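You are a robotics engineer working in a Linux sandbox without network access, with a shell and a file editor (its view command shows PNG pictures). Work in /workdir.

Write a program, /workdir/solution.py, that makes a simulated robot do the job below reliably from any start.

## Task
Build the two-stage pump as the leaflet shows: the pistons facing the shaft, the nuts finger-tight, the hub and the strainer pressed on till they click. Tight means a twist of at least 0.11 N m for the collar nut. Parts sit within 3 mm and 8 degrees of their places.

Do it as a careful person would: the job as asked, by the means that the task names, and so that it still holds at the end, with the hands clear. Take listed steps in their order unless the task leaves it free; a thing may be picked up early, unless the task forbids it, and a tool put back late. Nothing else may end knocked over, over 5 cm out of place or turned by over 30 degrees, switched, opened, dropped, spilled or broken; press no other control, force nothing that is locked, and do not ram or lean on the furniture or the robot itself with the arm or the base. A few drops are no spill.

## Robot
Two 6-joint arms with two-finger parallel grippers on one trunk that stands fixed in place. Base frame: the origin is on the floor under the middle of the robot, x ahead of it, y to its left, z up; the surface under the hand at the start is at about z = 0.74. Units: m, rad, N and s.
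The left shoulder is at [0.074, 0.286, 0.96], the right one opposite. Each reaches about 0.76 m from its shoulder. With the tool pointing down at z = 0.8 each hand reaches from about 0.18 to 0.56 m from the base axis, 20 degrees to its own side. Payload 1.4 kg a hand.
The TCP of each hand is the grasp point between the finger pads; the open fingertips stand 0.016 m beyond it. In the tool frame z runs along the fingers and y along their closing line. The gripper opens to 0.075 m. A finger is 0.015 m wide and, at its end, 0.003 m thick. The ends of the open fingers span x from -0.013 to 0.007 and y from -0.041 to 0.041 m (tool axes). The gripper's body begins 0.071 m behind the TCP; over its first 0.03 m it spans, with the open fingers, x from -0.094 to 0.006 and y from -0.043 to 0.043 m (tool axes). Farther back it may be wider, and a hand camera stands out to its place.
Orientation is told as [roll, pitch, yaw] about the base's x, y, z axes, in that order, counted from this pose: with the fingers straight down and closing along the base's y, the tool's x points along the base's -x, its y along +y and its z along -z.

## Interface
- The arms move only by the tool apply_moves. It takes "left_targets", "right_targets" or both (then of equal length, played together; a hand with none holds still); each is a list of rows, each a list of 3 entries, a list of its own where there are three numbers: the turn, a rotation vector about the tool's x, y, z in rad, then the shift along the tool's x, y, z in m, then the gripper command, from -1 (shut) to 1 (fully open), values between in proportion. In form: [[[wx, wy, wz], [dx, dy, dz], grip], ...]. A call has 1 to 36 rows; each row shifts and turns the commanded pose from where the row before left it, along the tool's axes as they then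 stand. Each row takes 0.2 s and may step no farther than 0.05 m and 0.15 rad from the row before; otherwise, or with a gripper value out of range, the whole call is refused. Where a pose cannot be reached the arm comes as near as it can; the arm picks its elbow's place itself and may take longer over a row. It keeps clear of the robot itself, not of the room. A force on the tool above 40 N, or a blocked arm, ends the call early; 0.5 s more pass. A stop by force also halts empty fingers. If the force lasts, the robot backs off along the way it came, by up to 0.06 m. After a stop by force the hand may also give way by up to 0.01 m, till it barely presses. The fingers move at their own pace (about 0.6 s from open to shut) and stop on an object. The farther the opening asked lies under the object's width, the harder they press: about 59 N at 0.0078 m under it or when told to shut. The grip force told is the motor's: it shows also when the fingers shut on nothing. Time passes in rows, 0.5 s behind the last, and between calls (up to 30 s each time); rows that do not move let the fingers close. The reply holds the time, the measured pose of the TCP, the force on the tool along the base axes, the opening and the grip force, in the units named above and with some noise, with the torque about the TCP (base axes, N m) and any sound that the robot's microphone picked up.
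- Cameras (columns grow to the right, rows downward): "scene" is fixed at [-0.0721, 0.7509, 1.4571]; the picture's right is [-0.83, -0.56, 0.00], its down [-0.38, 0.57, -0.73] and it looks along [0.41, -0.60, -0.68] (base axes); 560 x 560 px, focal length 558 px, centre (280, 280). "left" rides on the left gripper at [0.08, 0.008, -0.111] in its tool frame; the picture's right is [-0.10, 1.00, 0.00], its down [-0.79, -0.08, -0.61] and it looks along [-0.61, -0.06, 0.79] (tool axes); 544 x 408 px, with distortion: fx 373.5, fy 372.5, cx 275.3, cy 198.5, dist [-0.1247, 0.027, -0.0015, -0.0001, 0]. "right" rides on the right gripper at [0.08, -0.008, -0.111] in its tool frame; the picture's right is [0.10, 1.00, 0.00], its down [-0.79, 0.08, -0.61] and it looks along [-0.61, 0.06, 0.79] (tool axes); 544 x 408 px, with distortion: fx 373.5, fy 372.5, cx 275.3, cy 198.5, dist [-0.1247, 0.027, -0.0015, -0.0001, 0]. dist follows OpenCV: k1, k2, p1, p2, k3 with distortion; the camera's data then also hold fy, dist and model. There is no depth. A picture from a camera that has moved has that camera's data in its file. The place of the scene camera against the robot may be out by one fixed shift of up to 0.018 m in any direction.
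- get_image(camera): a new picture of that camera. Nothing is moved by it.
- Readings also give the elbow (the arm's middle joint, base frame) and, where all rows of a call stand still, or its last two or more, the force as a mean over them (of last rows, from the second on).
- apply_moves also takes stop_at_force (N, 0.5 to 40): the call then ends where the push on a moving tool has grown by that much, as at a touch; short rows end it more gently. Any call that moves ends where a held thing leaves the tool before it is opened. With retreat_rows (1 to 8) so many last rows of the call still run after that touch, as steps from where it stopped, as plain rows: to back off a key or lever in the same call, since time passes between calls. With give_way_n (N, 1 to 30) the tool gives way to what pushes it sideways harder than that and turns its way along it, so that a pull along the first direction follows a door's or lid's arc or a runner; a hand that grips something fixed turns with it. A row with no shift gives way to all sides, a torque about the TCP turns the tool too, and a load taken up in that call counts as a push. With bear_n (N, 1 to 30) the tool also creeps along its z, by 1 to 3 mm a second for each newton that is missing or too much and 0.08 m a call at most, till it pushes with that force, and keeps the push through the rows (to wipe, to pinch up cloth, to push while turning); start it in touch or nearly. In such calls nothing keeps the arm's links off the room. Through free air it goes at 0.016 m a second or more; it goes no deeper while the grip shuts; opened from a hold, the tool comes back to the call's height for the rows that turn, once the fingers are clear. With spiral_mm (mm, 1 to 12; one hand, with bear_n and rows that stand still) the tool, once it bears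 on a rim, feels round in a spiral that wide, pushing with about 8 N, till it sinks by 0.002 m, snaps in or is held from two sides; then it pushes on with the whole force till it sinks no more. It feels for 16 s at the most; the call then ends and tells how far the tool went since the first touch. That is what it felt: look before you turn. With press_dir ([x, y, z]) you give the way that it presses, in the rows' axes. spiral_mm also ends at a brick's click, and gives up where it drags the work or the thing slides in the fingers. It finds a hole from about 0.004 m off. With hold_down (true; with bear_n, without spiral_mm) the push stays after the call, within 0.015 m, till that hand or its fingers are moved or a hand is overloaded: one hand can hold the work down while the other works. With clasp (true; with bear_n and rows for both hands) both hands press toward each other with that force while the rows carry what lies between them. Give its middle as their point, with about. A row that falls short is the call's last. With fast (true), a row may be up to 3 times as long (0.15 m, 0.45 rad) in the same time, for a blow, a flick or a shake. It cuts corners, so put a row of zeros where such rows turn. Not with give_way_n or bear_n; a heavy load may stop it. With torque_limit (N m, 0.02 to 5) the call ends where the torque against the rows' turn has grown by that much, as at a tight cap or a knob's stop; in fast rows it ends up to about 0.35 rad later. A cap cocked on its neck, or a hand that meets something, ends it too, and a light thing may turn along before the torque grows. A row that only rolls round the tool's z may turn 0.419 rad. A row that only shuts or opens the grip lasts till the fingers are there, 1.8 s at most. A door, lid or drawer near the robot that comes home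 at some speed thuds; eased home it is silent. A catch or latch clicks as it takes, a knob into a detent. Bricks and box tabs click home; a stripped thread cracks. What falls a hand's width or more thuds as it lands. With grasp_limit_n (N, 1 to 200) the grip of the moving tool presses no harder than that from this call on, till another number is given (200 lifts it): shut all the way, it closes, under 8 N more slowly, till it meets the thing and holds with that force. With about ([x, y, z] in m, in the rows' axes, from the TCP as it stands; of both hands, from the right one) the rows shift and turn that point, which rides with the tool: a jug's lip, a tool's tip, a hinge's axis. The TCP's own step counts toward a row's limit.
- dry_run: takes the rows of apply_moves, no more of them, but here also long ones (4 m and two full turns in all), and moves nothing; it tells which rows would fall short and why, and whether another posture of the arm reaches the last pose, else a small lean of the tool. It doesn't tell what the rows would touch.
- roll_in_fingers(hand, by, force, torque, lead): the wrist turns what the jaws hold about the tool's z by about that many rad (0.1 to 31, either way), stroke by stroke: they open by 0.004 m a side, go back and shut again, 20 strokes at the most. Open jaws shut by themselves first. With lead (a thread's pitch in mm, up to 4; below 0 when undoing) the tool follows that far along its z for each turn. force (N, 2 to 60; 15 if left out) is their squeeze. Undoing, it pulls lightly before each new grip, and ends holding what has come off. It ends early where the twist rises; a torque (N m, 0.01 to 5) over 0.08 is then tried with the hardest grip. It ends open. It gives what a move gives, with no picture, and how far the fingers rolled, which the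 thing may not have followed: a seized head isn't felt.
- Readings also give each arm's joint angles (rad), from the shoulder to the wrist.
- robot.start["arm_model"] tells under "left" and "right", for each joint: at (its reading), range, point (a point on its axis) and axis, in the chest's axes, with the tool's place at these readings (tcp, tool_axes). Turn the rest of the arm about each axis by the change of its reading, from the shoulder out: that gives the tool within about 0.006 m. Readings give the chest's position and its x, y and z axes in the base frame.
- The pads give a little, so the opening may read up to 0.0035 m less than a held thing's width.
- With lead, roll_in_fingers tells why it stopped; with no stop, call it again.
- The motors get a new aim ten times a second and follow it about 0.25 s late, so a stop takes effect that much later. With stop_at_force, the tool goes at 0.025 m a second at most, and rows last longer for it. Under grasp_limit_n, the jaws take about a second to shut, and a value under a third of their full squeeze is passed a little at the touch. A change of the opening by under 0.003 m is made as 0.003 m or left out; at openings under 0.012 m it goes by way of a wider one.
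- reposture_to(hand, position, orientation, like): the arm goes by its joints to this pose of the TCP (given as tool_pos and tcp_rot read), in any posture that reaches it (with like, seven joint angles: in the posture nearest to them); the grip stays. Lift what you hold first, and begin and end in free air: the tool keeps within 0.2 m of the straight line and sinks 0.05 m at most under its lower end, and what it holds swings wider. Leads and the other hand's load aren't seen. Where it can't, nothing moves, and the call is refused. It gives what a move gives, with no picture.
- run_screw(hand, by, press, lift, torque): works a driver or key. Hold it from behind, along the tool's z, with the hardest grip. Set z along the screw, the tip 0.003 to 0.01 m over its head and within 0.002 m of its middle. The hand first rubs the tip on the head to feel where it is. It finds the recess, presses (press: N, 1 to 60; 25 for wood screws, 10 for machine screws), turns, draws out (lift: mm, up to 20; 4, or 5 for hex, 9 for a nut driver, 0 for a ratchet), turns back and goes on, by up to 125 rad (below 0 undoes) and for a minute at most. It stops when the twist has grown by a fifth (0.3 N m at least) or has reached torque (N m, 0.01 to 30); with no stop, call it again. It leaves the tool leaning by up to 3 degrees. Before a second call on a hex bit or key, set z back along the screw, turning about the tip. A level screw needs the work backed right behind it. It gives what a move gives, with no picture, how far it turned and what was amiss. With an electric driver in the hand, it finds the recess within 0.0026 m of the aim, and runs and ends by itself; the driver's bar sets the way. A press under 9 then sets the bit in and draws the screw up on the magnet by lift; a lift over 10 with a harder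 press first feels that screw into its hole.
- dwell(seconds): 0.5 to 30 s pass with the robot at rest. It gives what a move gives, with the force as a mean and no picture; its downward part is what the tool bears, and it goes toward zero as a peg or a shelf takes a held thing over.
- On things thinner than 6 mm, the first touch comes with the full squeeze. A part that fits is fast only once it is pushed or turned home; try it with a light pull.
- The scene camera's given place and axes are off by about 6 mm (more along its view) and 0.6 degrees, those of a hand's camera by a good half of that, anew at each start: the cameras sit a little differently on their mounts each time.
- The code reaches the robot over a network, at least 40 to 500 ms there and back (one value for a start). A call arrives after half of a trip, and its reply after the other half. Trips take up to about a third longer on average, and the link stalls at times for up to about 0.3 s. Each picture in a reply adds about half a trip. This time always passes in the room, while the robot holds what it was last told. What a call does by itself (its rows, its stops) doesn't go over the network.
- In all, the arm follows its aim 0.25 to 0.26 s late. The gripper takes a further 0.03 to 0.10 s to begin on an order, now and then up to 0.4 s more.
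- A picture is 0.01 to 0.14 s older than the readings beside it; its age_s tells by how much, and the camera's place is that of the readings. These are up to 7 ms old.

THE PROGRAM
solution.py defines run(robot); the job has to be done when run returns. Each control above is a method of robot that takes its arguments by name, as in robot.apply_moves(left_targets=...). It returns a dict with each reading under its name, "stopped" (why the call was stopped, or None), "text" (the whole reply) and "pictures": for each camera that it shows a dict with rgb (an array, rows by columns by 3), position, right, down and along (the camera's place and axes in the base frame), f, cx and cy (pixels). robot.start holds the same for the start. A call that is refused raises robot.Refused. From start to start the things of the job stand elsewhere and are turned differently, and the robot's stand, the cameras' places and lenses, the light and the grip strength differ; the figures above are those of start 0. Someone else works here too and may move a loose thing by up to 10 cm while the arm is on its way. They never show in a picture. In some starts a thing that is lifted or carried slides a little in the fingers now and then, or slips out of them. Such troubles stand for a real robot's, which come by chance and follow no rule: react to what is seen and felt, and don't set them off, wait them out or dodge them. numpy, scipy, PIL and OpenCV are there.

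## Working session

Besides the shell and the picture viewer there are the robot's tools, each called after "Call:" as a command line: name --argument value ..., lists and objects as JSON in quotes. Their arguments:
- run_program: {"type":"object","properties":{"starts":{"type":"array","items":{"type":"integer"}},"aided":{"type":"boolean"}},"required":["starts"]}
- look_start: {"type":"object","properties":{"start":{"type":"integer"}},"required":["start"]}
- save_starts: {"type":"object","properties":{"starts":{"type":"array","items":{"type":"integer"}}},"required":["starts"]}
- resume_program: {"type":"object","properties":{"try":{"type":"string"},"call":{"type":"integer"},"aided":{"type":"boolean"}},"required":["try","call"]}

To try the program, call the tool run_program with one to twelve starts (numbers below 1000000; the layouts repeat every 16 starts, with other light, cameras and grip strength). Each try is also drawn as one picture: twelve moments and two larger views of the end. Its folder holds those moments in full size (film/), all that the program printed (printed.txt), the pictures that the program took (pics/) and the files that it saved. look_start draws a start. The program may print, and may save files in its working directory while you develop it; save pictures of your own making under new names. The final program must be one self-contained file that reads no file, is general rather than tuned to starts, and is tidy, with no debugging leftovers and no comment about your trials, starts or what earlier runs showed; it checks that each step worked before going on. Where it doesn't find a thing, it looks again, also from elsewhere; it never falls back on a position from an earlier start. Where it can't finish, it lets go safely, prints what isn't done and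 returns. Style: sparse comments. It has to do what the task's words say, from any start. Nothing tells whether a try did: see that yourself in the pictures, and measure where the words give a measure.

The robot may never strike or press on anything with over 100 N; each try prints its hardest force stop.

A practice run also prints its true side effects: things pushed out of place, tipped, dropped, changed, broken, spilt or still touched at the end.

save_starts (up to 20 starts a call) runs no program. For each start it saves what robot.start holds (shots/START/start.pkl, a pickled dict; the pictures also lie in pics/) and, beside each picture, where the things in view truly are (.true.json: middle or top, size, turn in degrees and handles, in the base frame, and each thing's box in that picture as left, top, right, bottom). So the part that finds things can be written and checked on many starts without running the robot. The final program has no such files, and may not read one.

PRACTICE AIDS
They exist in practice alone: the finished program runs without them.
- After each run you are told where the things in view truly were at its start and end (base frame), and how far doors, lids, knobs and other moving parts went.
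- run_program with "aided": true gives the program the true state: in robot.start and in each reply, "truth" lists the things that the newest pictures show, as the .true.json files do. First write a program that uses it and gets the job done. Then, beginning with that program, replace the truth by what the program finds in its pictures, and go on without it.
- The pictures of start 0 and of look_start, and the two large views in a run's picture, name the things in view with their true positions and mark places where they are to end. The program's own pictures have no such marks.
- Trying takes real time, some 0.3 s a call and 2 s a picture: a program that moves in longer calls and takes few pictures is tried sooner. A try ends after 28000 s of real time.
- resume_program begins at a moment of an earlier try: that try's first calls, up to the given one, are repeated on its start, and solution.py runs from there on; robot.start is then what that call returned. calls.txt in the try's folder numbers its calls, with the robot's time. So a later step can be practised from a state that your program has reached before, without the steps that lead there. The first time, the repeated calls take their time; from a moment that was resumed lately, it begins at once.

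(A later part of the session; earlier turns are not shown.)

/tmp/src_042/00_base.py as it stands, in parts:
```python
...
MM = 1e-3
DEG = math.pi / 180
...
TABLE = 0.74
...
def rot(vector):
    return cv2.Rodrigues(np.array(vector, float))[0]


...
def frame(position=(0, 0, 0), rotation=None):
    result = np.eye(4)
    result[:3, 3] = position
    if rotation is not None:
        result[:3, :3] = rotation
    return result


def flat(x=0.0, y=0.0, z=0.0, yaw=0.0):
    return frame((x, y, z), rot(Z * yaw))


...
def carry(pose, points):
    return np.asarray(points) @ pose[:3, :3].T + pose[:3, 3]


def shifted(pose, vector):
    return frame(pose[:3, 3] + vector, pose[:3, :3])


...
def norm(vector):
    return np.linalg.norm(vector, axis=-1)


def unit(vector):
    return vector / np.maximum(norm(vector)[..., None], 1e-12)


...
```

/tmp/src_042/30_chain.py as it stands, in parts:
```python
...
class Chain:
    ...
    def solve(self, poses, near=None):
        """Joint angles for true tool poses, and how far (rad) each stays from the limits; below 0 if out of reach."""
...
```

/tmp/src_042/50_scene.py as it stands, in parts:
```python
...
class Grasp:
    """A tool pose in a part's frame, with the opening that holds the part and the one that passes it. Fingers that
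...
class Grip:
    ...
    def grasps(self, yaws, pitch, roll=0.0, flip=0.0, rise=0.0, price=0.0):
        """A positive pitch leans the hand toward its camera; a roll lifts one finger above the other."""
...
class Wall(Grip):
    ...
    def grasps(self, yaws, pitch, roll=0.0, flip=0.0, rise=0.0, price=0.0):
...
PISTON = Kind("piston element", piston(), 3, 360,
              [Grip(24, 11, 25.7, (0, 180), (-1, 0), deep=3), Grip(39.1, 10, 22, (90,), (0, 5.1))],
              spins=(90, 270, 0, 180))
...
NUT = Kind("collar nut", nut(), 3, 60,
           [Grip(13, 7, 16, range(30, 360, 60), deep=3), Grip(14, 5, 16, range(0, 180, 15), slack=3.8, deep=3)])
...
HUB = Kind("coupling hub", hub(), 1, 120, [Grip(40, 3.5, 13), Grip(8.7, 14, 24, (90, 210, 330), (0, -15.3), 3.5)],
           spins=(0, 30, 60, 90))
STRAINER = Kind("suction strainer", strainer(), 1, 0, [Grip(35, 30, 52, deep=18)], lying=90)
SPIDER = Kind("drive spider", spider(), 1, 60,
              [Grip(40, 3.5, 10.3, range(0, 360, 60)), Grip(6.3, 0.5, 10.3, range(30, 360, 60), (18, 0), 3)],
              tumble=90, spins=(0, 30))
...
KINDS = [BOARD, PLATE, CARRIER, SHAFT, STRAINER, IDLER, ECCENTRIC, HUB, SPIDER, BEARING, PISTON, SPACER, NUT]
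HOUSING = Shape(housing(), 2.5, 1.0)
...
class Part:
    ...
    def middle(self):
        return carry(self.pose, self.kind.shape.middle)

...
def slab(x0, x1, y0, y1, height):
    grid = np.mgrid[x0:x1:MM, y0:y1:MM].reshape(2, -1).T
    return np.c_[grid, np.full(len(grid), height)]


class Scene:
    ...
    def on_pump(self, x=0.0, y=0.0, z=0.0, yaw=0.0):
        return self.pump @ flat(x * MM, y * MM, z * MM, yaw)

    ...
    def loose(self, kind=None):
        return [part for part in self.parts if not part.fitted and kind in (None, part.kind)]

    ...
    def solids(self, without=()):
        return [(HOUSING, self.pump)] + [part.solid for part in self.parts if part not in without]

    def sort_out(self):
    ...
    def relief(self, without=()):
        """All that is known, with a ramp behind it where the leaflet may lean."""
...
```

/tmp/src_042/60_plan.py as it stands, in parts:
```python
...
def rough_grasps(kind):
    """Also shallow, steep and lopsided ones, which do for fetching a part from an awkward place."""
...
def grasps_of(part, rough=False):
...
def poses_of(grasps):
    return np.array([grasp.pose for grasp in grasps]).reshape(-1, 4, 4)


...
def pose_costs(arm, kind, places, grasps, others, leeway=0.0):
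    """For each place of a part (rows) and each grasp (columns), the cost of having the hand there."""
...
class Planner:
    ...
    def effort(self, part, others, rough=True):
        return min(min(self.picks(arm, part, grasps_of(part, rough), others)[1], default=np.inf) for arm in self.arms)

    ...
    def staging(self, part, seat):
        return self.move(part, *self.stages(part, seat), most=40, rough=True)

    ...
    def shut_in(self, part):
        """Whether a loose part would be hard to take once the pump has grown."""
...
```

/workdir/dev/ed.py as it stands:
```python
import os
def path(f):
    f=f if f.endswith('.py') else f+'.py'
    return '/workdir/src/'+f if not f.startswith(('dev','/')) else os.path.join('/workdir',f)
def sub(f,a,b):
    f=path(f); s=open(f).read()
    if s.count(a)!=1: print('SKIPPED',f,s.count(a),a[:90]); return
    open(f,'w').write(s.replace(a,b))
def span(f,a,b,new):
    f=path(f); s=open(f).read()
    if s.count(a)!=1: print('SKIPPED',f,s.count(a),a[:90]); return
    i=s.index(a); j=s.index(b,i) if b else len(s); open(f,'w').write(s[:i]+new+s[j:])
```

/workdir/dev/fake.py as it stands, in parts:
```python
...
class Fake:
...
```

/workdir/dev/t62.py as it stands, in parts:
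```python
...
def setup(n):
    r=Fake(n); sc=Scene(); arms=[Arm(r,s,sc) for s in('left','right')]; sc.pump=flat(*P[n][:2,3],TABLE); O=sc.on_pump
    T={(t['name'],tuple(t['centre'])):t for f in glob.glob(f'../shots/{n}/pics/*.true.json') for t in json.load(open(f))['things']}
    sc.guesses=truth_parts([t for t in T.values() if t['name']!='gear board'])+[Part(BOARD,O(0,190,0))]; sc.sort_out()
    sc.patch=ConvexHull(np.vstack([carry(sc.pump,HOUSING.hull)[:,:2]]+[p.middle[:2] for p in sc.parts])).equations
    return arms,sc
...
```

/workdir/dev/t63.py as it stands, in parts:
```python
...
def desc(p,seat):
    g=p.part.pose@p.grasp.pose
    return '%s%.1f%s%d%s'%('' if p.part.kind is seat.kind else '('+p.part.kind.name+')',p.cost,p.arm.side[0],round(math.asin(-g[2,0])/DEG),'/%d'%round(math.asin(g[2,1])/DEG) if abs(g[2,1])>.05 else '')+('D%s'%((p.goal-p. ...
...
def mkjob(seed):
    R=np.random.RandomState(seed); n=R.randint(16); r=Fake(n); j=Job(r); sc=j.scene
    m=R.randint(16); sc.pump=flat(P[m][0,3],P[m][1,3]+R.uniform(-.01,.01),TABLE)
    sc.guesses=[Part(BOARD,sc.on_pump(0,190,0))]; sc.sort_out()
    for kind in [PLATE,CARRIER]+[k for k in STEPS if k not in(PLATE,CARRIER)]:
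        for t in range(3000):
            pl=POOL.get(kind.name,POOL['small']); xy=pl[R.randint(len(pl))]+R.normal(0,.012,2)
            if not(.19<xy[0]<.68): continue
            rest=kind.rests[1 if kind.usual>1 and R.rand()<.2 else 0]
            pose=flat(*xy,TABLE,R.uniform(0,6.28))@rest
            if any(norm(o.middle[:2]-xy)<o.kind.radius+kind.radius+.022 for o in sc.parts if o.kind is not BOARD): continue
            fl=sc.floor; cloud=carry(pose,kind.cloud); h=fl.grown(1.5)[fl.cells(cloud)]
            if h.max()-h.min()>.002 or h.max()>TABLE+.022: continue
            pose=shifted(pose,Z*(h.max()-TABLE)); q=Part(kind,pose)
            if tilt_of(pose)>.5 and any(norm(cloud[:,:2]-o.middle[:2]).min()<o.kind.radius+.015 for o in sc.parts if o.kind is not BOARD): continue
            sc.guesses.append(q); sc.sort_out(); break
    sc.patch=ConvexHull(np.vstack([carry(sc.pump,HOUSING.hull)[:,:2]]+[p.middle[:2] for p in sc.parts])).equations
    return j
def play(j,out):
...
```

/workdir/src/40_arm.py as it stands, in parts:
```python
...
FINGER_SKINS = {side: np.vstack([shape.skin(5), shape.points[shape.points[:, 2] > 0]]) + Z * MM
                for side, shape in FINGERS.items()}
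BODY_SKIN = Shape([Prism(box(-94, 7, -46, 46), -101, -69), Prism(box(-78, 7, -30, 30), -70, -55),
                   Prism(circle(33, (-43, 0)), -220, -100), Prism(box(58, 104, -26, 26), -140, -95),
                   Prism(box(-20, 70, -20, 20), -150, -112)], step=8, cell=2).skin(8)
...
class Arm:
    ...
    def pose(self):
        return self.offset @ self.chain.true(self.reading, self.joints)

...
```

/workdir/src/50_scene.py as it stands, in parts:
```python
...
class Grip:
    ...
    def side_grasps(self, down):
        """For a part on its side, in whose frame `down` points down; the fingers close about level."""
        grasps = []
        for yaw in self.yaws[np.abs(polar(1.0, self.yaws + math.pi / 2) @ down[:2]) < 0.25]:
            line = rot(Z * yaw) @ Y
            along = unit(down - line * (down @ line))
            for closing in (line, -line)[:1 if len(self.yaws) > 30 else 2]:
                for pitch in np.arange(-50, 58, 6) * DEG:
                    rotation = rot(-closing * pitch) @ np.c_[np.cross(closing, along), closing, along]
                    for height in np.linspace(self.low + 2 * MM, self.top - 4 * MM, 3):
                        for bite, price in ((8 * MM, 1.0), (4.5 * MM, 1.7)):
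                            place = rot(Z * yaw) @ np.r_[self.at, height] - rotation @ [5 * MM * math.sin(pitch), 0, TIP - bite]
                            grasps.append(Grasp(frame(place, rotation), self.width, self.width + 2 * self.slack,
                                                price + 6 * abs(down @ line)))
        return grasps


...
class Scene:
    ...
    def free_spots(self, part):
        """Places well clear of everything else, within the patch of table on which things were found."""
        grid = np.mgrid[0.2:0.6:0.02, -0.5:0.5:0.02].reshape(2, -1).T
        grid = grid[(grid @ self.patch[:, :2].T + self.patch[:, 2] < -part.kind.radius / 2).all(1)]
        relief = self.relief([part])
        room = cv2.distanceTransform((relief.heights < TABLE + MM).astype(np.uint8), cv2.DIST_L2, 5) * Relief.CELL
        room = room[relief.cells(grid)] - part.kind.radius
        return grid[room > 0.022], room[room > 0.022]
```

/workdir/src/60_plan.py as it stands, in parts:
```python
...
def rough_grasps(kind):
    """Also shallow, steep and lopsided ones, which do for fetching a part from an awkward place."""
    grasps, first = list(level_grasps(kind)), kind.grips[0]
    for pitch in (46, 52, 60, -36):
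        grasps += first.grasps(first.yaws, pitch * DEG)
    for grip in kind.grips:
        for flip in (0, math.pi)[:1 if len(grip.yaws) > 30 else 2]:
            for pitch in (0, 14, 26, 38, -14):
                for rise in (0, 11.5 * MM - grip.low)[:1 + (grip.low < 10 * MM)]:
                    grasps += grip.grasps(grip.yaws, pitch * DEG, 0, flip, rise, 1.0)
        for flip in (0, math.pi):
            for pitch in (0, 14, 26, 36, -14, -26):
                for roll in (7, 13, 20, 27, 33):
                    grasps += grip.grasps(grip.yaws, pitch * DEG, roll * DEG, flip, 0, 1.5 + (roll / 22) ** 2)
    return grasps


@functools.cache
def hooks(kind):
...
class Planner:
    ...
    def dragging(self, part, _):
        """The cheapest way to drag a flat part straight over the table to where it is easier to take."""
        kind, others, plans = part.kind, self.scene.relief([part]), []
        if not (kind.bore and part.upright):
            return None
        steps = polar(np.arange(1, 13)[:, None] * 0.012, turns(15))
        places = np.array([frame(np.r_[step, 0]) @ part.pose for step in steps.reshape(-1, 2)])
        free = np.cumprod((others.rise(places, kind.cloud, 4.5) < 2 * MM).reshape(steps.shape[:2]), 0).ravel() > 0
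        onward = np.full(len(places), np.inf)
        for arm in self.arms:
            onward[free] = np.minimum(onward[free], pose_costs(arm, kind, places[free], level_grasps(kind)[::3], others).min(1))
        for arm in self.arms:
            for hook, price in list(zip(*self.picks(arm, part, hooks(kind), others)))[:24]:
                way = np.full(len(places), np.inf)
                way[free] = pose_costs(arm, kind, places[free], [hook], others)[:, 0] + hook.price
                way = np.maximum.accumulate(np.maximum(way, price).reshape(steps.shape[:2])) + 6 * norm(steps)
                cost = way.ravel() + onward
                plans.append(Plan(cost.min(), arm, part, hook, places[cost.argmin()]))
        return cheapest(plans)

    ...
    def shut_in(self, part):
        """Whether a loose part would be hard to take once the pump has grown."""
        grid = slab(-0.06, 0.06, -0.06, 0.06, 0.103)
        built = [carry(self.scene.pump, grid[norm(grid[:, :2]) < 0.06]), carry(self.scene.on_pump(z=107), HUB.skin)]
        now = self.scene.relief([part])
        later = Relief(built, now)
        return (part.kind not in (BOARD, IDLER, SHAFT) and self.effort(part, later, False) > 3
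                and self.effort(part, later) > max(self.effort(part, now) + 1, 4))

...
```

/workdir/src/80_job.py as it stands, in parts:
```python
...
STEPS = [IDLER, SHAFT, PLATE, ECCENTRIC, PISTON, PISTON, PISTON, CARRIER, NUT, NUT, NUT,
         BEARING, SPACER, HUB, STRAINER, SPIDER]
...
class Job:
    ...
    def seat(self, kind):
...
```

View /workdir/tmp/v.png

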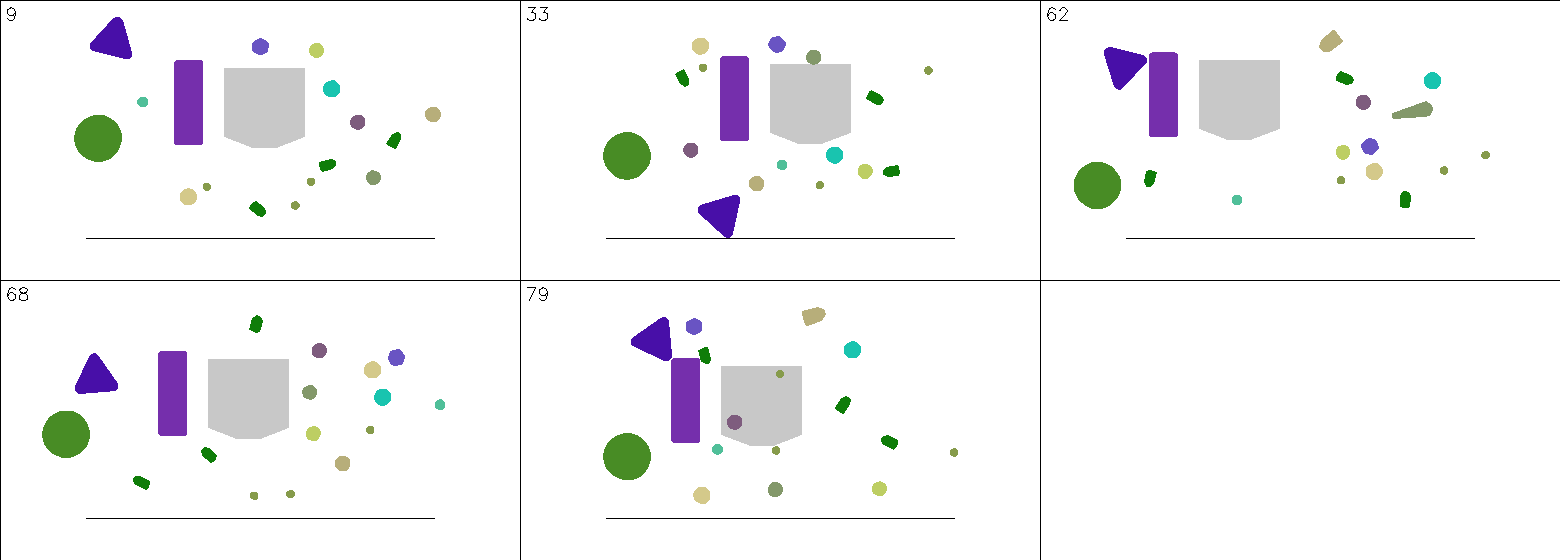

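```bash
cd /workdir/dev && cat ../src/30_chain.py | sed -n 1,124p; grep -n "patch" ../src/*.py
```

```text
# ---------------------------------------------------------------- kinematics

DOWN = np.diag([-1.0, 1.0, -1.0])
JOINTS = [0, 1, 3, 4, 5, 6]
HAND_CORNERS = np.array([(x, y * side, z) for x, y, z in ((88, 0, -124), (0, 42, 0), (0, 53, -53), (-83, 54, -67))
                         for side in (1, -1)]) * MM


def read_pose(reply, side):
    return frame(reply[side + "_tool_pos"], Rotation.from_euler("xyz", reply[side + "_tcp_rot"]).as_matrix() @ DOWN)


def gaps(goals, poses):
    """Shifts and turns, in the outer axes, that take each pose to its goal."""
    turns = goals[:, :3, :3] @ poses[:, :3, :3].transpose(0, 2, 1)
    return np.c_[goals[:, :3, 3] - poses[:, :3, 3], Rotation.from_matrix(turns).as_rotvec()]


def trunk_gaps(readings):
    """How far the hand's corners stay beside and above the trunk's plate, and off the shoulders."""
    x, y, z = np.moveaxis(HAND_CORNERS @ readings[:, :3, :3].transpose(0, 2, 1) + readings[:, None, :3, 3], -1, 0)
    return np.maximum(x - 0.172, np.abs(y) - 0.451), z - 0.877, np.hypot(x - 0.06, np.abs(y) - 0.3) - 0.068


class Chain:
    """An arm's joints, and how the true tool lies off its readings (joint offsets, sag, base and tool)."""
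    PRIOR = np.r_[[0.05] * 6, [0.04] * 4, [0.015, 0.015, 0.008], [0.02] * 3, [0.003] * 3, [0.015] * 3]

    def __init__(self, start, side):
        model = start["arm_model"][side]
        chest = frame(start["chest position"], Rotation.from_matrix(np.array(start["chest axes"]).T).as_matrix())
        self.at, self.range = np.array(model["at"])[JOINTS], np.array(model["range"])[JOINTS]
        self.points = carry(chest, np.array(model["point"])[JOINTS])
        self.axes = unit(np.array(model["axis"])[JOINTS]) @ chest[:3, :3].T
        self.home = chest @ frame(model["tcp"], Rotation.from_matrix(np.array(model["tool_axes"]).T).as_matrix())
        self.screws = np.zeros((6, 4, 4))
        for screw, axis, point in zip(self.screws, self.axes, self.points):
            screw[:3, :3], screw[:3, 3] = np.cross(axis, -np.eye(3)), np.cross(point, axis)
        self.shoulder = np.r_[self.points[0, :2], self.points[1, 2]]
        self.range[2, 0] = 0.45
        self.sightings = []
        self.adopt(np.zeros(len(self.PRIOR)))

    def adopt(self, errors):
        self.errors = errors
        self.base = frame(self.shoulder) @ twist(errors[10:16]) @ frame(-self.shoulder)
        self.tool = twist(errors[16:])

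    def nominal(self, joints):
        """Tool poses, Jacobians and the joints' places for rows of joint angles."""
        pose, axes, points = np.broadcast_to(np.eye(4), (len(joints), 4, 4)), [], []
        for k, screw in enumerate(self.screws):
            axes.append(pose[:, :3, :3] @ self.axes[k])
            points.append(pose[:, :3, :3] @ self.points[k] + pose[:, :3, 3])
            angle = (joints[:, k] - self.at[k])[:, None, None]
            pose = pose @ (np.eye(4) + np.sin(angle) * screw + (1 - np.cos(angle)) * (screw @ screw))
        pose, axes, points = pose @ self.home, np.stack(axes, 1), np.stack(points, 1)
        jacobian = np.concatenate([np.cross(axes, pose[:, None, :3, 3] - points), axes], 2).transpose(0, 2, 1)
        return pose, jacobian, points

    def _bend(self, jacobian):
        return self.errors[:6] + np.pad(self.errors[6:10] * jacobian[:, 2, 1:5], ((0, 0), (1, 1)))

    def warp(self, joints):
        """The frames that turn tool readings at these joint angles into true poses."""
        pose, jacobian, _ = self.nominal(joints)
        return self.base @ self.nominal(joints + self._bend(jacobian))[0] @ np.linalg.inv(pose)

    def true(self, reading, joints):
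        return self.warp(joints[None])[0] @ reading @ self.tool

    def reading(self, pose, joints):
        return inv(self.warp(joints[None])[0]) @ pose @ inv(self.tool)

    def solve(self, poses, near=None):
        """Joint angles for true tool poses, and how far (rad) each stays from the limits; below 0 if out of reach."""
        goals = inv(self.base) @ np.array(poses).reshape(-1, 4, 4) @ inv(self.tool)
        if near is None:
            away = goals[:, :2, 3] - 0.08 * goals[:, :2, 2] + 0.043 * -goals[:, :2, 0] - self.shoulder[:2]
            heading = np.arctan2(away[:, 1], away[:, 0])
            spin = wrap(np.arctan2(-goals[:, 0, 1], goals[:, 1, 1]) - heading)
            joints = np.tile([0, 0.7, 1.3, 0.9, 1.57, 0], (len(goals), 1))
            joints[:, 0], joints[:, 5] = heading * self.axes[0, 2], spin * np.sign(self.axes[5, 2])
        else:
            joints = np.broadcast_to(near, (len(goals), 6)) + self.errors[:6]
        for _ in range(14):
            pose, jacobian, _ = self.nominal(joints)
            gap, across = gaps(goals, pose), jacobian.transpose(0, 2, 1)
            if np.abs(gap).max(initial=0) < 1e-5:
                break
            step = np.linalg.solve(across @ jacobian + 2e-5 * np.eye(6), across @ gap[..., None])[..., 0]
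            joints = joints + step / np.maximum(1, np.abs(step).max(1, keepdims=True) / 0.45)
        joints = joints - self._bend(jacobian)
        room = np.minimum(joints - self.range[:, 0], self.range[:, 1] - joints).min(1) - 0.1
        beside, above, off = trunk_gaps(self.nominal(joints)[0])
        room = np.minimum(room, 8 * np.minimum(np.maximum(beside, above), off).min(1) + 0.04)
        return joints, np.where(np.abs(gap).max(1) < 3e-4, room, -1.0)

    def learn(self, joints, reading, pose, info):
        """Adds a true tool pose seen in a picture and fits the errors anew."""
        cover = np.linalg.inv(info + np.diag([50.0] * 3 + [10.0] * 3) ** 2) + np.diag([4e-4] * 3 + [2e-3] * 3) ** 2
        self.sightings.append((joints, reading, pose, np.linalg.cholesky(np.linalg.inv(cover)).T))
        self._refit()

    def rebase(self, move):
        self.sightings = [(joints, reading, move @ pose, scale) for joints, reading, pose, scale in self.sightings]
        self.errors[10:16] = untwist(frame(-self.shoulder) @ move @ self.base @ frame(self.shoulder))
        self._refit()

    def _refit(self):
        joints, readings, poses, scales = (np.array(column) for column in zip(*self.sightings))

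        def misses(errors):
            self.adopt(errors)
            return np.einsum("ijk,ik->ij", scales, gaps(poses, self.warp(joints) @ readings @ self.tool))

        errors = self.errors
        for _ in range(3):
            miss = misses(errors)
            weight = np.repeat(1 / (1 + (miss ** 2).sum(1) / 25), 6)
            slope = np.array([(miss - misses(errors + 1e-5 * axis)).ravel() * 1e5 for axis in np.eye(len(errors))])
            normal = (slope * weight) @ slope.T + np.diag(self.PRIOR ** -2)
            errors = errors + np.linalg.solve(normal, (slope * weight) @ miss.ravel() - errors / self.PRIOR ** 2)
        self.adopt(errors)
../src/10_shape.py:169:        self.patches, self.colours = spots[:, 6:].astype(int).T
../src/50_scene.py:286:        """Places well clear of everything else, within the patch of table on which things were found."""
../src/50_scene.py:288:        grid = grid[(grid @ self.patch[:, :2].T + self.patch[:, 2] < -part.kind.radius / 2).all(1)]
../src/55_detect.py:29:        tints = tints[spaced(np.bincount(shape.patches[tints])[shape.patches[tints]] ** -0.7, TINT_SAMPLES)]
../src/55_detect.py:111:    patches = shape.patches[index]
../src/55_detect.py:112:    return min([(shown[patches == patch].sum() + 3) / ((patches == patch).sum() + 3) for patch in set(patches)] + [1])
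../src/70_survey.py:218:        scene.patch = ConvexHull(np.vstack([corners] + [part.middle[:2] for part in scene.parts])).equations
```

```bash
cd /workdir/dev && cat > t65.py <<'EOF'
from t63 import *
def diag(j,q):
    o=j.scene.relief([q]); kind=q.kind
    if q.upright:
        G=[];L=[]
        for gi,grip in enumerate(kind.grips):
            for flip in (0,math.pi):
                for pitch in range(-50,64,4):
                    for roll in (0,7,13,20,27,33,39,45):
                      for rise in (0,11.5*MM-grip.low)[:1+(grip.low<10*MM and not roll)]:
                        g=grip.grasps(grip.yaws,pitch*DEG,roll*DEG,flip,rise); G+=g; L+=[(gi,round(flip),pitch,roll,round(rise*1e3))]*len(g)
    else:
        G=grasps_of(q,True); L=[(round(math.asin(-(q.pose@g.pose)[2,0])/DEG),) for g in G]
    poses=q.pose@poses_of(G)
    for a in j.arms:
        room=a.chain.solve(poses)[1]; ok=np.flatnonzero(room>-0.03)
        if not len(ok): print(a.side,'no reach',room.max()); continue
        b6=o.rise(poses[ok],BODY_SKIN,6); b2=o.rise(poses[ok],BODY_SKIN,2)
        c=pose_costs(a,kind,q.pose[None],[G[k] for k in ok],o)[0]
        fin=np.max([o.rise(np.array([shifted(poses[k],poses[k][:3,1]*s*G[k].opening/2) for k in ok]),skin,1.5) for s,skin in FINGER_SKINS.items()],0)
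        score=np.maximum(b6+4*MM,0)*100+np.maximum(-room[ok],0)*10+np.maximum(fin,0)*100+np.where(np.isfinite(c),c*.01,.2)
        print(a.side,len(ok),'finite',np.isfinite(c).sum())
        for k in np.argsort(score)[:4]:
            T=poses[ok[k]]; print('   ',L[ok[k]],'room %.2f b6 %.0f b2 %.0f fin %.1f c %.1f price %.1f'%(room[ok[k]],b6[k]*1e3,b2[k]*1e3,fin[k]*1e3,c[k],G[ok[k]].price),'z',T[:3,2].round(2))
if __name__=='__main__':
  for n,kind,xy in ((9,SPIDER,(.63,0)),(68,PISTON,(.64,.01)),(62,STRAINER,(.65,-.07)),(79,STRAINER,(.66,-.08))):
    j=mkjob(n); q=min(j.scene.loose(kind),key=lambda p:norm(p.middle[:2]-xy)); print(n,kind.name,q.middle.round(3)); diag(j,q)
EOF
python t65.py
```

```text
9 drive spider [0.63 0.   0.74]
left 184 finite 0
    (1, 0, 42, 13, 0) room 0.17 b6 -8 b2 -13 fin 0.3 c inf price 0.0 z [ 0.47 -0.51 -0.72]
    (1, 0, 38, 20, 0) room 0.20 b6 -4 b2 -12 fin 0.3 c inf price 0.0 z [ 0.53 -0.41 -0.74]
    (1, 0, 46, 7, 0) room 0.15 b6 -5 b2 -5 fin 0.5 c inf price 0.0 z [ 0.42 -0.59 -0.69]
    (1, 3, 10, 27, 0) room 0.01 b6 -5 b2 -6 fin 0.6 c inf price 0.7 z [ 0.47 -0.08 -0.88]
right 176 finite 1
    (1, 3, 42, 0, 0) room 0.22 b6 -17 b2 -17 fin -0.2 c 3.0 price 0.0 z [ 0.35  0.57 -0.74]
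    (1, 0, 6, 33, 0) room 0.33 b6 -13 b2 -28 fin 0.9 c inf price 1.3 z [ 0.53  0.17 -0.83]
    (1, 0, -2, 33, 0) room 0.24 b6 -8 b2 -13 fin 1.0 c inf price 1.3 z [ 0.46  0.29 -0.84]
    (1, 0, 2, 33, 0) room 0.30 b6 -19 b2 -30 fin 1.0 c inf price 1.3 z [ 0.49  0.23 -0.84]
68 piston element [0.64 0.01 0.75]
left 80 finite 0
    (0, 3, 34, 33, 0) room 0.10 b6 8 b2 8 fin -1.9 c inf price 1.0 z [ 0.41 -0.59 -0.7 ]
    (0, 3, 34, 20, 0) room -0.02 b6 6 b2 3 fin -5.1 c inf price 0.0 z [ 0.46 -0.43 -0.78]
    (0, 3, 34, 27, 0) room 0.06 b6 11 b2 7 fin -2.1 c inf price 0.0 z [ 0.43 -0.52 -0.74]
    (0, 3, 38, 7, 0) room 0.15 b6 20 b2 6 fin -12.8 c inf price 0.0 z [ 0.56 -0.26 -0.78]
right 53 finite 0
    (1, 3, 50, 7, 0) room 0.07 b6 5 b2 -3 fin -8.7 c inf price 0.0 z [ 0.29  0.71 -0.64]
    (1, 3, 54, 7, 0) room 0.21 b6 16 b2 8 fin -8.5 c inf price 0.0 z [ 0.29  0.76 -0.58]
    (1, 3, 58, 0, 0) room 0.06 b6 21 b2 19 fin -8.5 c inf price 0.0 z [ 0.24  0.81 -0.53]
    (1, 3, 58, 7, 0) room 0.32 b6 26 b2 19 fin -8.3 c inf price 0.0 z [ 0.3   0.8  -0.53]
62 suction strainer [ 0.65 -0.07  0.76]
left no reach -0.7759259498669885
right no reach -1.0
79 suction strainer [ 0.66 -0.08  0.76]
left no reach -0.40449898726910216
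right no reach -1.0
```

```bash
cd /workdir/dev && cat > t66.py <<'EOF'
from t63 import *
for n in map(int,sys.argv[1:]):
    j=Job(Fake(n)); a,sc=setup(n); j.arms,j.scene=a,sc; j.planner=Planner(a,sc); t=time.time(); out=[]
    global STEPS
    STEPS[:]=[k for k in STEPS]
    for k in KINDS:
        for _ in range(k.count-len(sc.loose(k))): sc.guesses.append(Part(k,flat(.3,-.55+.05*len(sc.guesses)%.2,TABLE))); sc.sort_out()
    play(j,out); print(n,', '.join(out),flush=True)
EOF
sed -i '/global STEPS/d;/STEPS\[:\]/d' t66.py; export OMP_NUM_THREADS=1 OPENBLAS_NUM_THREADS=1; (python t66.py 0 1 2 3 4 5 6 7 > /tmp/ra.txt & python t66.py 8 9 10 11 12 13 14 15 > /tmp/rb.txt; wait); cat /tmp/ra.txt /tmp/rb.txt > /tmp/real_before.txt; cat /tmp/real_before.txt; sed -n 205,222p ../src/70_survey.py
```

```text
0 nut 5.0r40, spi 8.8l38w6>1.5l14
1 
2 
3 EARLY piston element 6.7r-26/-7w39>
4 str 4.9r0/20>0.1r0
5 ele 2.4r0>0.2r0, ele 3.5r-12>0.5r14
6 ele 3.8r0>1.6l25, ele 3.1r0>0.7l14, str 9.1l40>0.1l7
7 EARLY collar nut 9.2r24/-20w14>, spi 9.5l38w6>2.1r20
8 EARLY collar nut 9.5l26w14>, bea 7.5l0/33D[-31. -18.]w0>4.8l40, car 6.2l0/-33D[-125.  -72.]w0>0.4l14, nut 2.6r0>0.5l7, bea 3.4r20>0.4l14, spa 3.1r0>0.7l14, spi 5.5l40
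9 ele 2.5r0>0.1l0, nut 6.1r26w14>0.4l7, str 9.4r39/10>0.1l7
10 ele 3.0r0>0.8l14, nut 8.3r0/27w14>0.7l14
11 sha 9.6r34>0.1l7
12 gea 7.7r-12/-27>0.4r14, sha 18.4l4~90>8.9r34>0.9r20, bea 4.6r14w13>0.9r20
13 spa 4.3r33
14 
15 gea 4.7l40, sha 19.3r4~98>9.7l34>0.4r14, ele 3.1r0>0.9r14, nut 6.3r-14w14>0.8r14
        while self.views:
            view = self.views.pop()
            view.arm.place(view)
            if len(self.views) % 2 and self.locate(view.arm, view):
                take_stock(view, scene)
                need = np.maximum(need - self.worth(view, spots) * 0.7, 0)
        for attempt in range(3):
            scene.astray = set(scene.missing() if attempt > 1 else ())
            if self.tour(spots, need, lambda: not scene.missing()):
                break
            note("missing", [kind.name for kind in scene.missing()])  #dbg
            need = np.full(len(spots), 0.9)
        corners = carry(scene.pump, HOUSING.hull)[:, :2]
        scene.patch = ConvexHull(np.vstack([corners] + [part.middle[:2] for part in scene.parts])).equations

    def review(self, part):
        """Looks afresh at a part and what is around it."""
        spots = self.spots(part.middle[:2], (0.05, 0.05))
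```

```bash
cd /workdir/dev && cat > /tmp/e.py <<'EOF'
from ed import *
sub('70_survey','''        corners = carry(scene.pump, HOUSING.hull)[:, :2]
        scene.patch = ConvexHull(np.vstack([corners] + [part.middle[:2] for part in scene.parts])).equations
''','''        scene.patch = ConvexHull(np.vstack([carry(pose, shape.hull)[:, :2] for shape, pose in scene.solids()])).equations
''')
sub('50_scene','< -part.kind.radius / 2).all(1)]','< -0.012 - part.kind.radius / 2).all(1)]')
sub('50_scene','''        return grid[room > 0.022], room[room > 0.022]''','''        roomy = room > np.clip(room.max(initial=0) - 0.005, 0.008, 0.022)
        return grid[roomy], room[roomy]''')
sub('60_plan','''        if not (kind.bore and part.upright):''','''        if not (kind.bore and part.upright) or self.effort(part, others, False) < 2:''')
sub('60_plan','''            for pitch in (0, 14, 26, 36, -14, -26):
                for roll in (7, 13, 20, 27, 33):
                    grasps += grip.grasps(grip.yaws, pitch * DEG, roll * DEG, flip, 0, 1.5 + (roll / 22) ** 2)
''','''            for pitch in (0, 14, 26, 36, -14, -26):
                for roll in (7, 13, 20, 27, 33):
                    grasps += grip.grasps(grip.yaws, pitch * DEG, roll * DEG, flip, 0, 1.5 + (roll / 22) ** 2)
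            for pitch in (7, 20, 31, 42, 47, 53, -7, -20, -33, -40) if len(grip.yaws) < 10 else ():
                for roll in (0, 7, 13, 20, 27, 33):
                    grasps += grip.grasps(grip.yaws, pitch * DEG, roll * DEG, flip, 0, 4.5 + (roll / 22) ** 2)
''')
sub('50_scene','''@ down[:2]) < 0.25]:
            line = rot(Z * yaw) @ Y
            along = unit(down - line * (down @ line))
''','''@ down[:2]) < 0.52]:
            line = rot(Z * yaw) @ Y
            along, steep = unit(down - line * (down @ line)), max(abs(down @ line) - 0.25, 0)
            opening = self.width + 2 * self.slack + steep * self.width * 0.7
''')
sub('50_scene','''                            grasps.append(Grasp(frame(place, rotation), self.width, self.width + 2 * self.slack,
                                                price + 6 * abs(down @ line)))''','''                            grasps.append(Grasp(frame(place, rotation), self.width, opening,
                                                price + 6 * abs(down @ line) + 12 * steep))''')
for f in ('dev/t62','dev/t63'):
    sub(f,"np.vstack([carry(sc.pump,HOUSING.hull)[:,:2]]+[p.middle[:2] for p in sc.parts])","np.vstack([carry(p,s.hull)[:,:2] for s,p in sc.solids()])")
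EOF
PYTHONPATH=. python /tmp/e.py; export OMP_NUM_THREADS=1 OPENBLAS_NUM_THREADS=1; (python t63.py 9 33 62 68 79 > /tmp/ra.txt & python t66.py $(seq 0 15) > /tmp/real_after.txt; wait); cat /tmp/ra.txt; diff /tmp/real_before.txt /tmp/real_after.txt
```

```text
9 7s [ 0.49 -0.01] spi NONE[0.63 0.   0.74] rel[140.  11.   5.] t0
33 11s [ 0.5  -0.07] pla 5.5l0>3.3l33, ele 4.8l7>1.5r20, car 4.3r-12>0.4r14, spi 9.1l38w6>1.8r14
62 30s [0.51 0.15] sha 9.9r34>0.4l14, ele 3.1r0>0.3l7, ele 3.6r20>0.4l7, nut 2.6r0>0.5l7, bea 2.5r0>0.4l14, hub 2.7r7>0.4l14, str 24.7r-13/-20~90>8.1r40>0.1l7
68 7s [0.47 0.03] ele NONE[0.64 0.01 0.75] rel[174. -19.  13.] t0
79 15s [0.45 0.05] ele 3.9l14w39>0.2l7, nut 5.3r-24, str NONE[ 0.66 -0.08  0.76] rel[ 213. -131.   18.] t90
5c5
< 4 str 4.9r0/20>0.1r0
---
> 4 str 4.8r0/20>0.1l7
8c8
< 7 EARLY collar nut 9.2r24/-20w14>, spi 9.5l38w6>2.1r20
---
> 7 EARLY collar nut 9.2r24/-20w14>, spi 9.3l38w6>2.1r20
10c10
< 9 ele 2.5r0>0.1l0, nut 6.1r26w14>0.4l7, str 9.4r39/10>0.1l7
---
> 9 ele 2.4r0>0.1l0, nut 6.1r26w14>0.4l7, str 9.4r39/10>0.1l7
16c16
< 15 gea 4.7l40, sha 19.3r4~98>9.7l34>0.4r14, ele 3.1r0>0.9r14, nut 6.3r-14w14>0.8r14
---
> 15 gea 4.7l40, sha 18.9r4~98>9.3l34>0.4r14, ele 3.1r0>0.9r14, nut 6.3r-14w14>0.8r14
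```

```bash
cd /workdir/dev && cat > t67.py <<'EOF'
from t63 import *
j=mkjob(9); pl=j.planner; sc=j.scene; q=sc.loose(SPIDER)[0]
print(pl.effort(q,sc.relief([q])), pl.shut_in(q), len(rough_grasps(SPIDER)), len(rough_grasps(PISTON)), len(rough_grasps(NUT)))
p=pl.staging(q,j.seat(SPIDER)); print(p and desc(p,j.seat(SPIDER)))
out=[]; STEPS.pop(); play(j,out); print(out)
print(pl.effort(q,sc.relief([q])))
EOF
python t67.py
```

```text
7.455939545119593 False 1404 490 1908
11.7r42w6>
[]
inf
```

```bash
cd /workdir/dev && cat > /tmp/e.py <<'EOF'
from ed import *
sub('60_plan','''        grid = slab(-0.06, 0.06, -0.06, 0.06, 0.103)
        built = [carry(self.scene.pump, grid[norm(grid[:, :2]) < 0.06]), carry(self.scene.on_pump(z=107), HUB.skin)]''','''        grid = slab(-0.07, 0.07, -0.07, 0.07, 0.105)
        built = [carry(self.scene.pump, grid[norm(grid[:, :2]) < 0.063]), carry(self.scene.on_pump(z=110), HUB.skin)]''')
sub('60_plan','''> max(self.effort(part, now) + 1, 4))''','''> np.clip(self.effort(part, now) + 1, 4, 6.5))''')
EOF
PYTHONPATH=. python /tmp/e.py; export OMP_NUM_THREADS=1 OPENBLAS_NUM_THREADS=1; (python t63.py 9 33 62 68 79 > /tmp/ra.txt & python t66.py $(seq 0 15) > /tmp/real_after.txt; wait); cat /tmp/ra.txt; diff /tmp/real_before.txt /tmp/real_after.txt
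```

```text
9 8s [ 0.49 -0.01] EARLY drive spider 13.7r42w6>
33 12s [ 0.5  -0.07] pla 5.5l0>3.3l33, ele 4.8l7>1.5r20, car 4.3r-12>0.4r14, spi 9.1l38w6>1.8r14
62 31s [0.51 0.15] sha 9.9r34>0.4l14, ele 3.1r0>0.3l7, ele 3.6r20>0.4l7, nut 2.6r0>0.5l7, bea 2.5r0>0.4l14, hub 2.7r7>0.4l14, str 24.7r-13/-20~90>8.1r40>0.1l7
68 8s [0.47 0.03] EARLY none piston element[0.64 0.01 0.75], ele NONE[0.64 0.01 0.75] rel[174. -19.  13.] t0
79 22s [0.45 0.05] EARLY none suction strainer[ 0.66 -0.08  0.76], ele 3.9l14w39>0.2l7, nut 5.3r-24, str NONE[ 0.66 -0.08  0.76] rel[ 213. -131.   18.] t90
5c5
< 4 str 4.9r0/20>0.1r0
---
> 4 str 4.8r0/20>0.1l7
8,10c8,10
< 7 EARLY collar nut 9.2r24/-20w14>, spi 9.5l38w6>2.1r20
< 8 EARLY collar nut 9.5l26w14>, bea 7.5l0/33D[-31. -18.]w0>4.8l40, car 6.2l0/-33D[-125.  -72.]w0>0.4l14, nut 2.6r0>0.5l7, bea 3.4r20>0.4l14, spa 3.1r0>0.7l14, spi 5.5l40
< 9 ele 2.5r0>0.1l0, nut 6.1r26w14>0.4l7, str 9.4r39/10>0.1l7
---
> 7 EARLY collar nut 9.2r24/-20w14>, spi 9.3l38w6>2.1r20
> 8 EARLY eccentric bearing 7.1l-12/-33D[-37. 139.]w0>, EARLY eccentric bearing 3.9l25>, EARLY collar nut 9.8l26w14>, car 6.2l0/-33D[-125.  -72.]w0>0.4l14, nut 2.6r0>0.5l7, bea 3.4r20>0.4l14, spa 3.1r0>0.7l14, spi 5.5l40
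> 9 ele 2.4r0>0.1l0, nut 6.1r26w14>0.4l7, str 9.4r39/10>0.1l7
16c16
< 15 gea 4.7l40, sha 19.3r4~98>9.7l34>0.4r14, ele 3.1r0>0.9r14, nut 6.3r-14w14>0.8r14
---
> 15 gea 4.7l40, sha 18.9r4~98>9.3l34>0.4r14, ele 3.1r0>0.9r14, nut 6.3r-14w14>0.8r14
```

```bash
cd /workdir && ./mk dbg && rm -rf /tmp/src_043 && cp -r src /tmp/src_043 && cd dev && export OMP_NUM_THREADS=1 OPENBLAS_NUM_THREADS=1 && (nohup python t63.py $(seq 100 199) > /tmp/syn_a.txt 2>&1 &) ; cd /workdir/dev; (OMP_NUM_THREADS=1 OPENBLAS_NUM_THREADS=1 nohup python t63.py $(seq 200 299) > /tmp/syn_b.txt 2>&1 &)
```

```text
2908 lines
```

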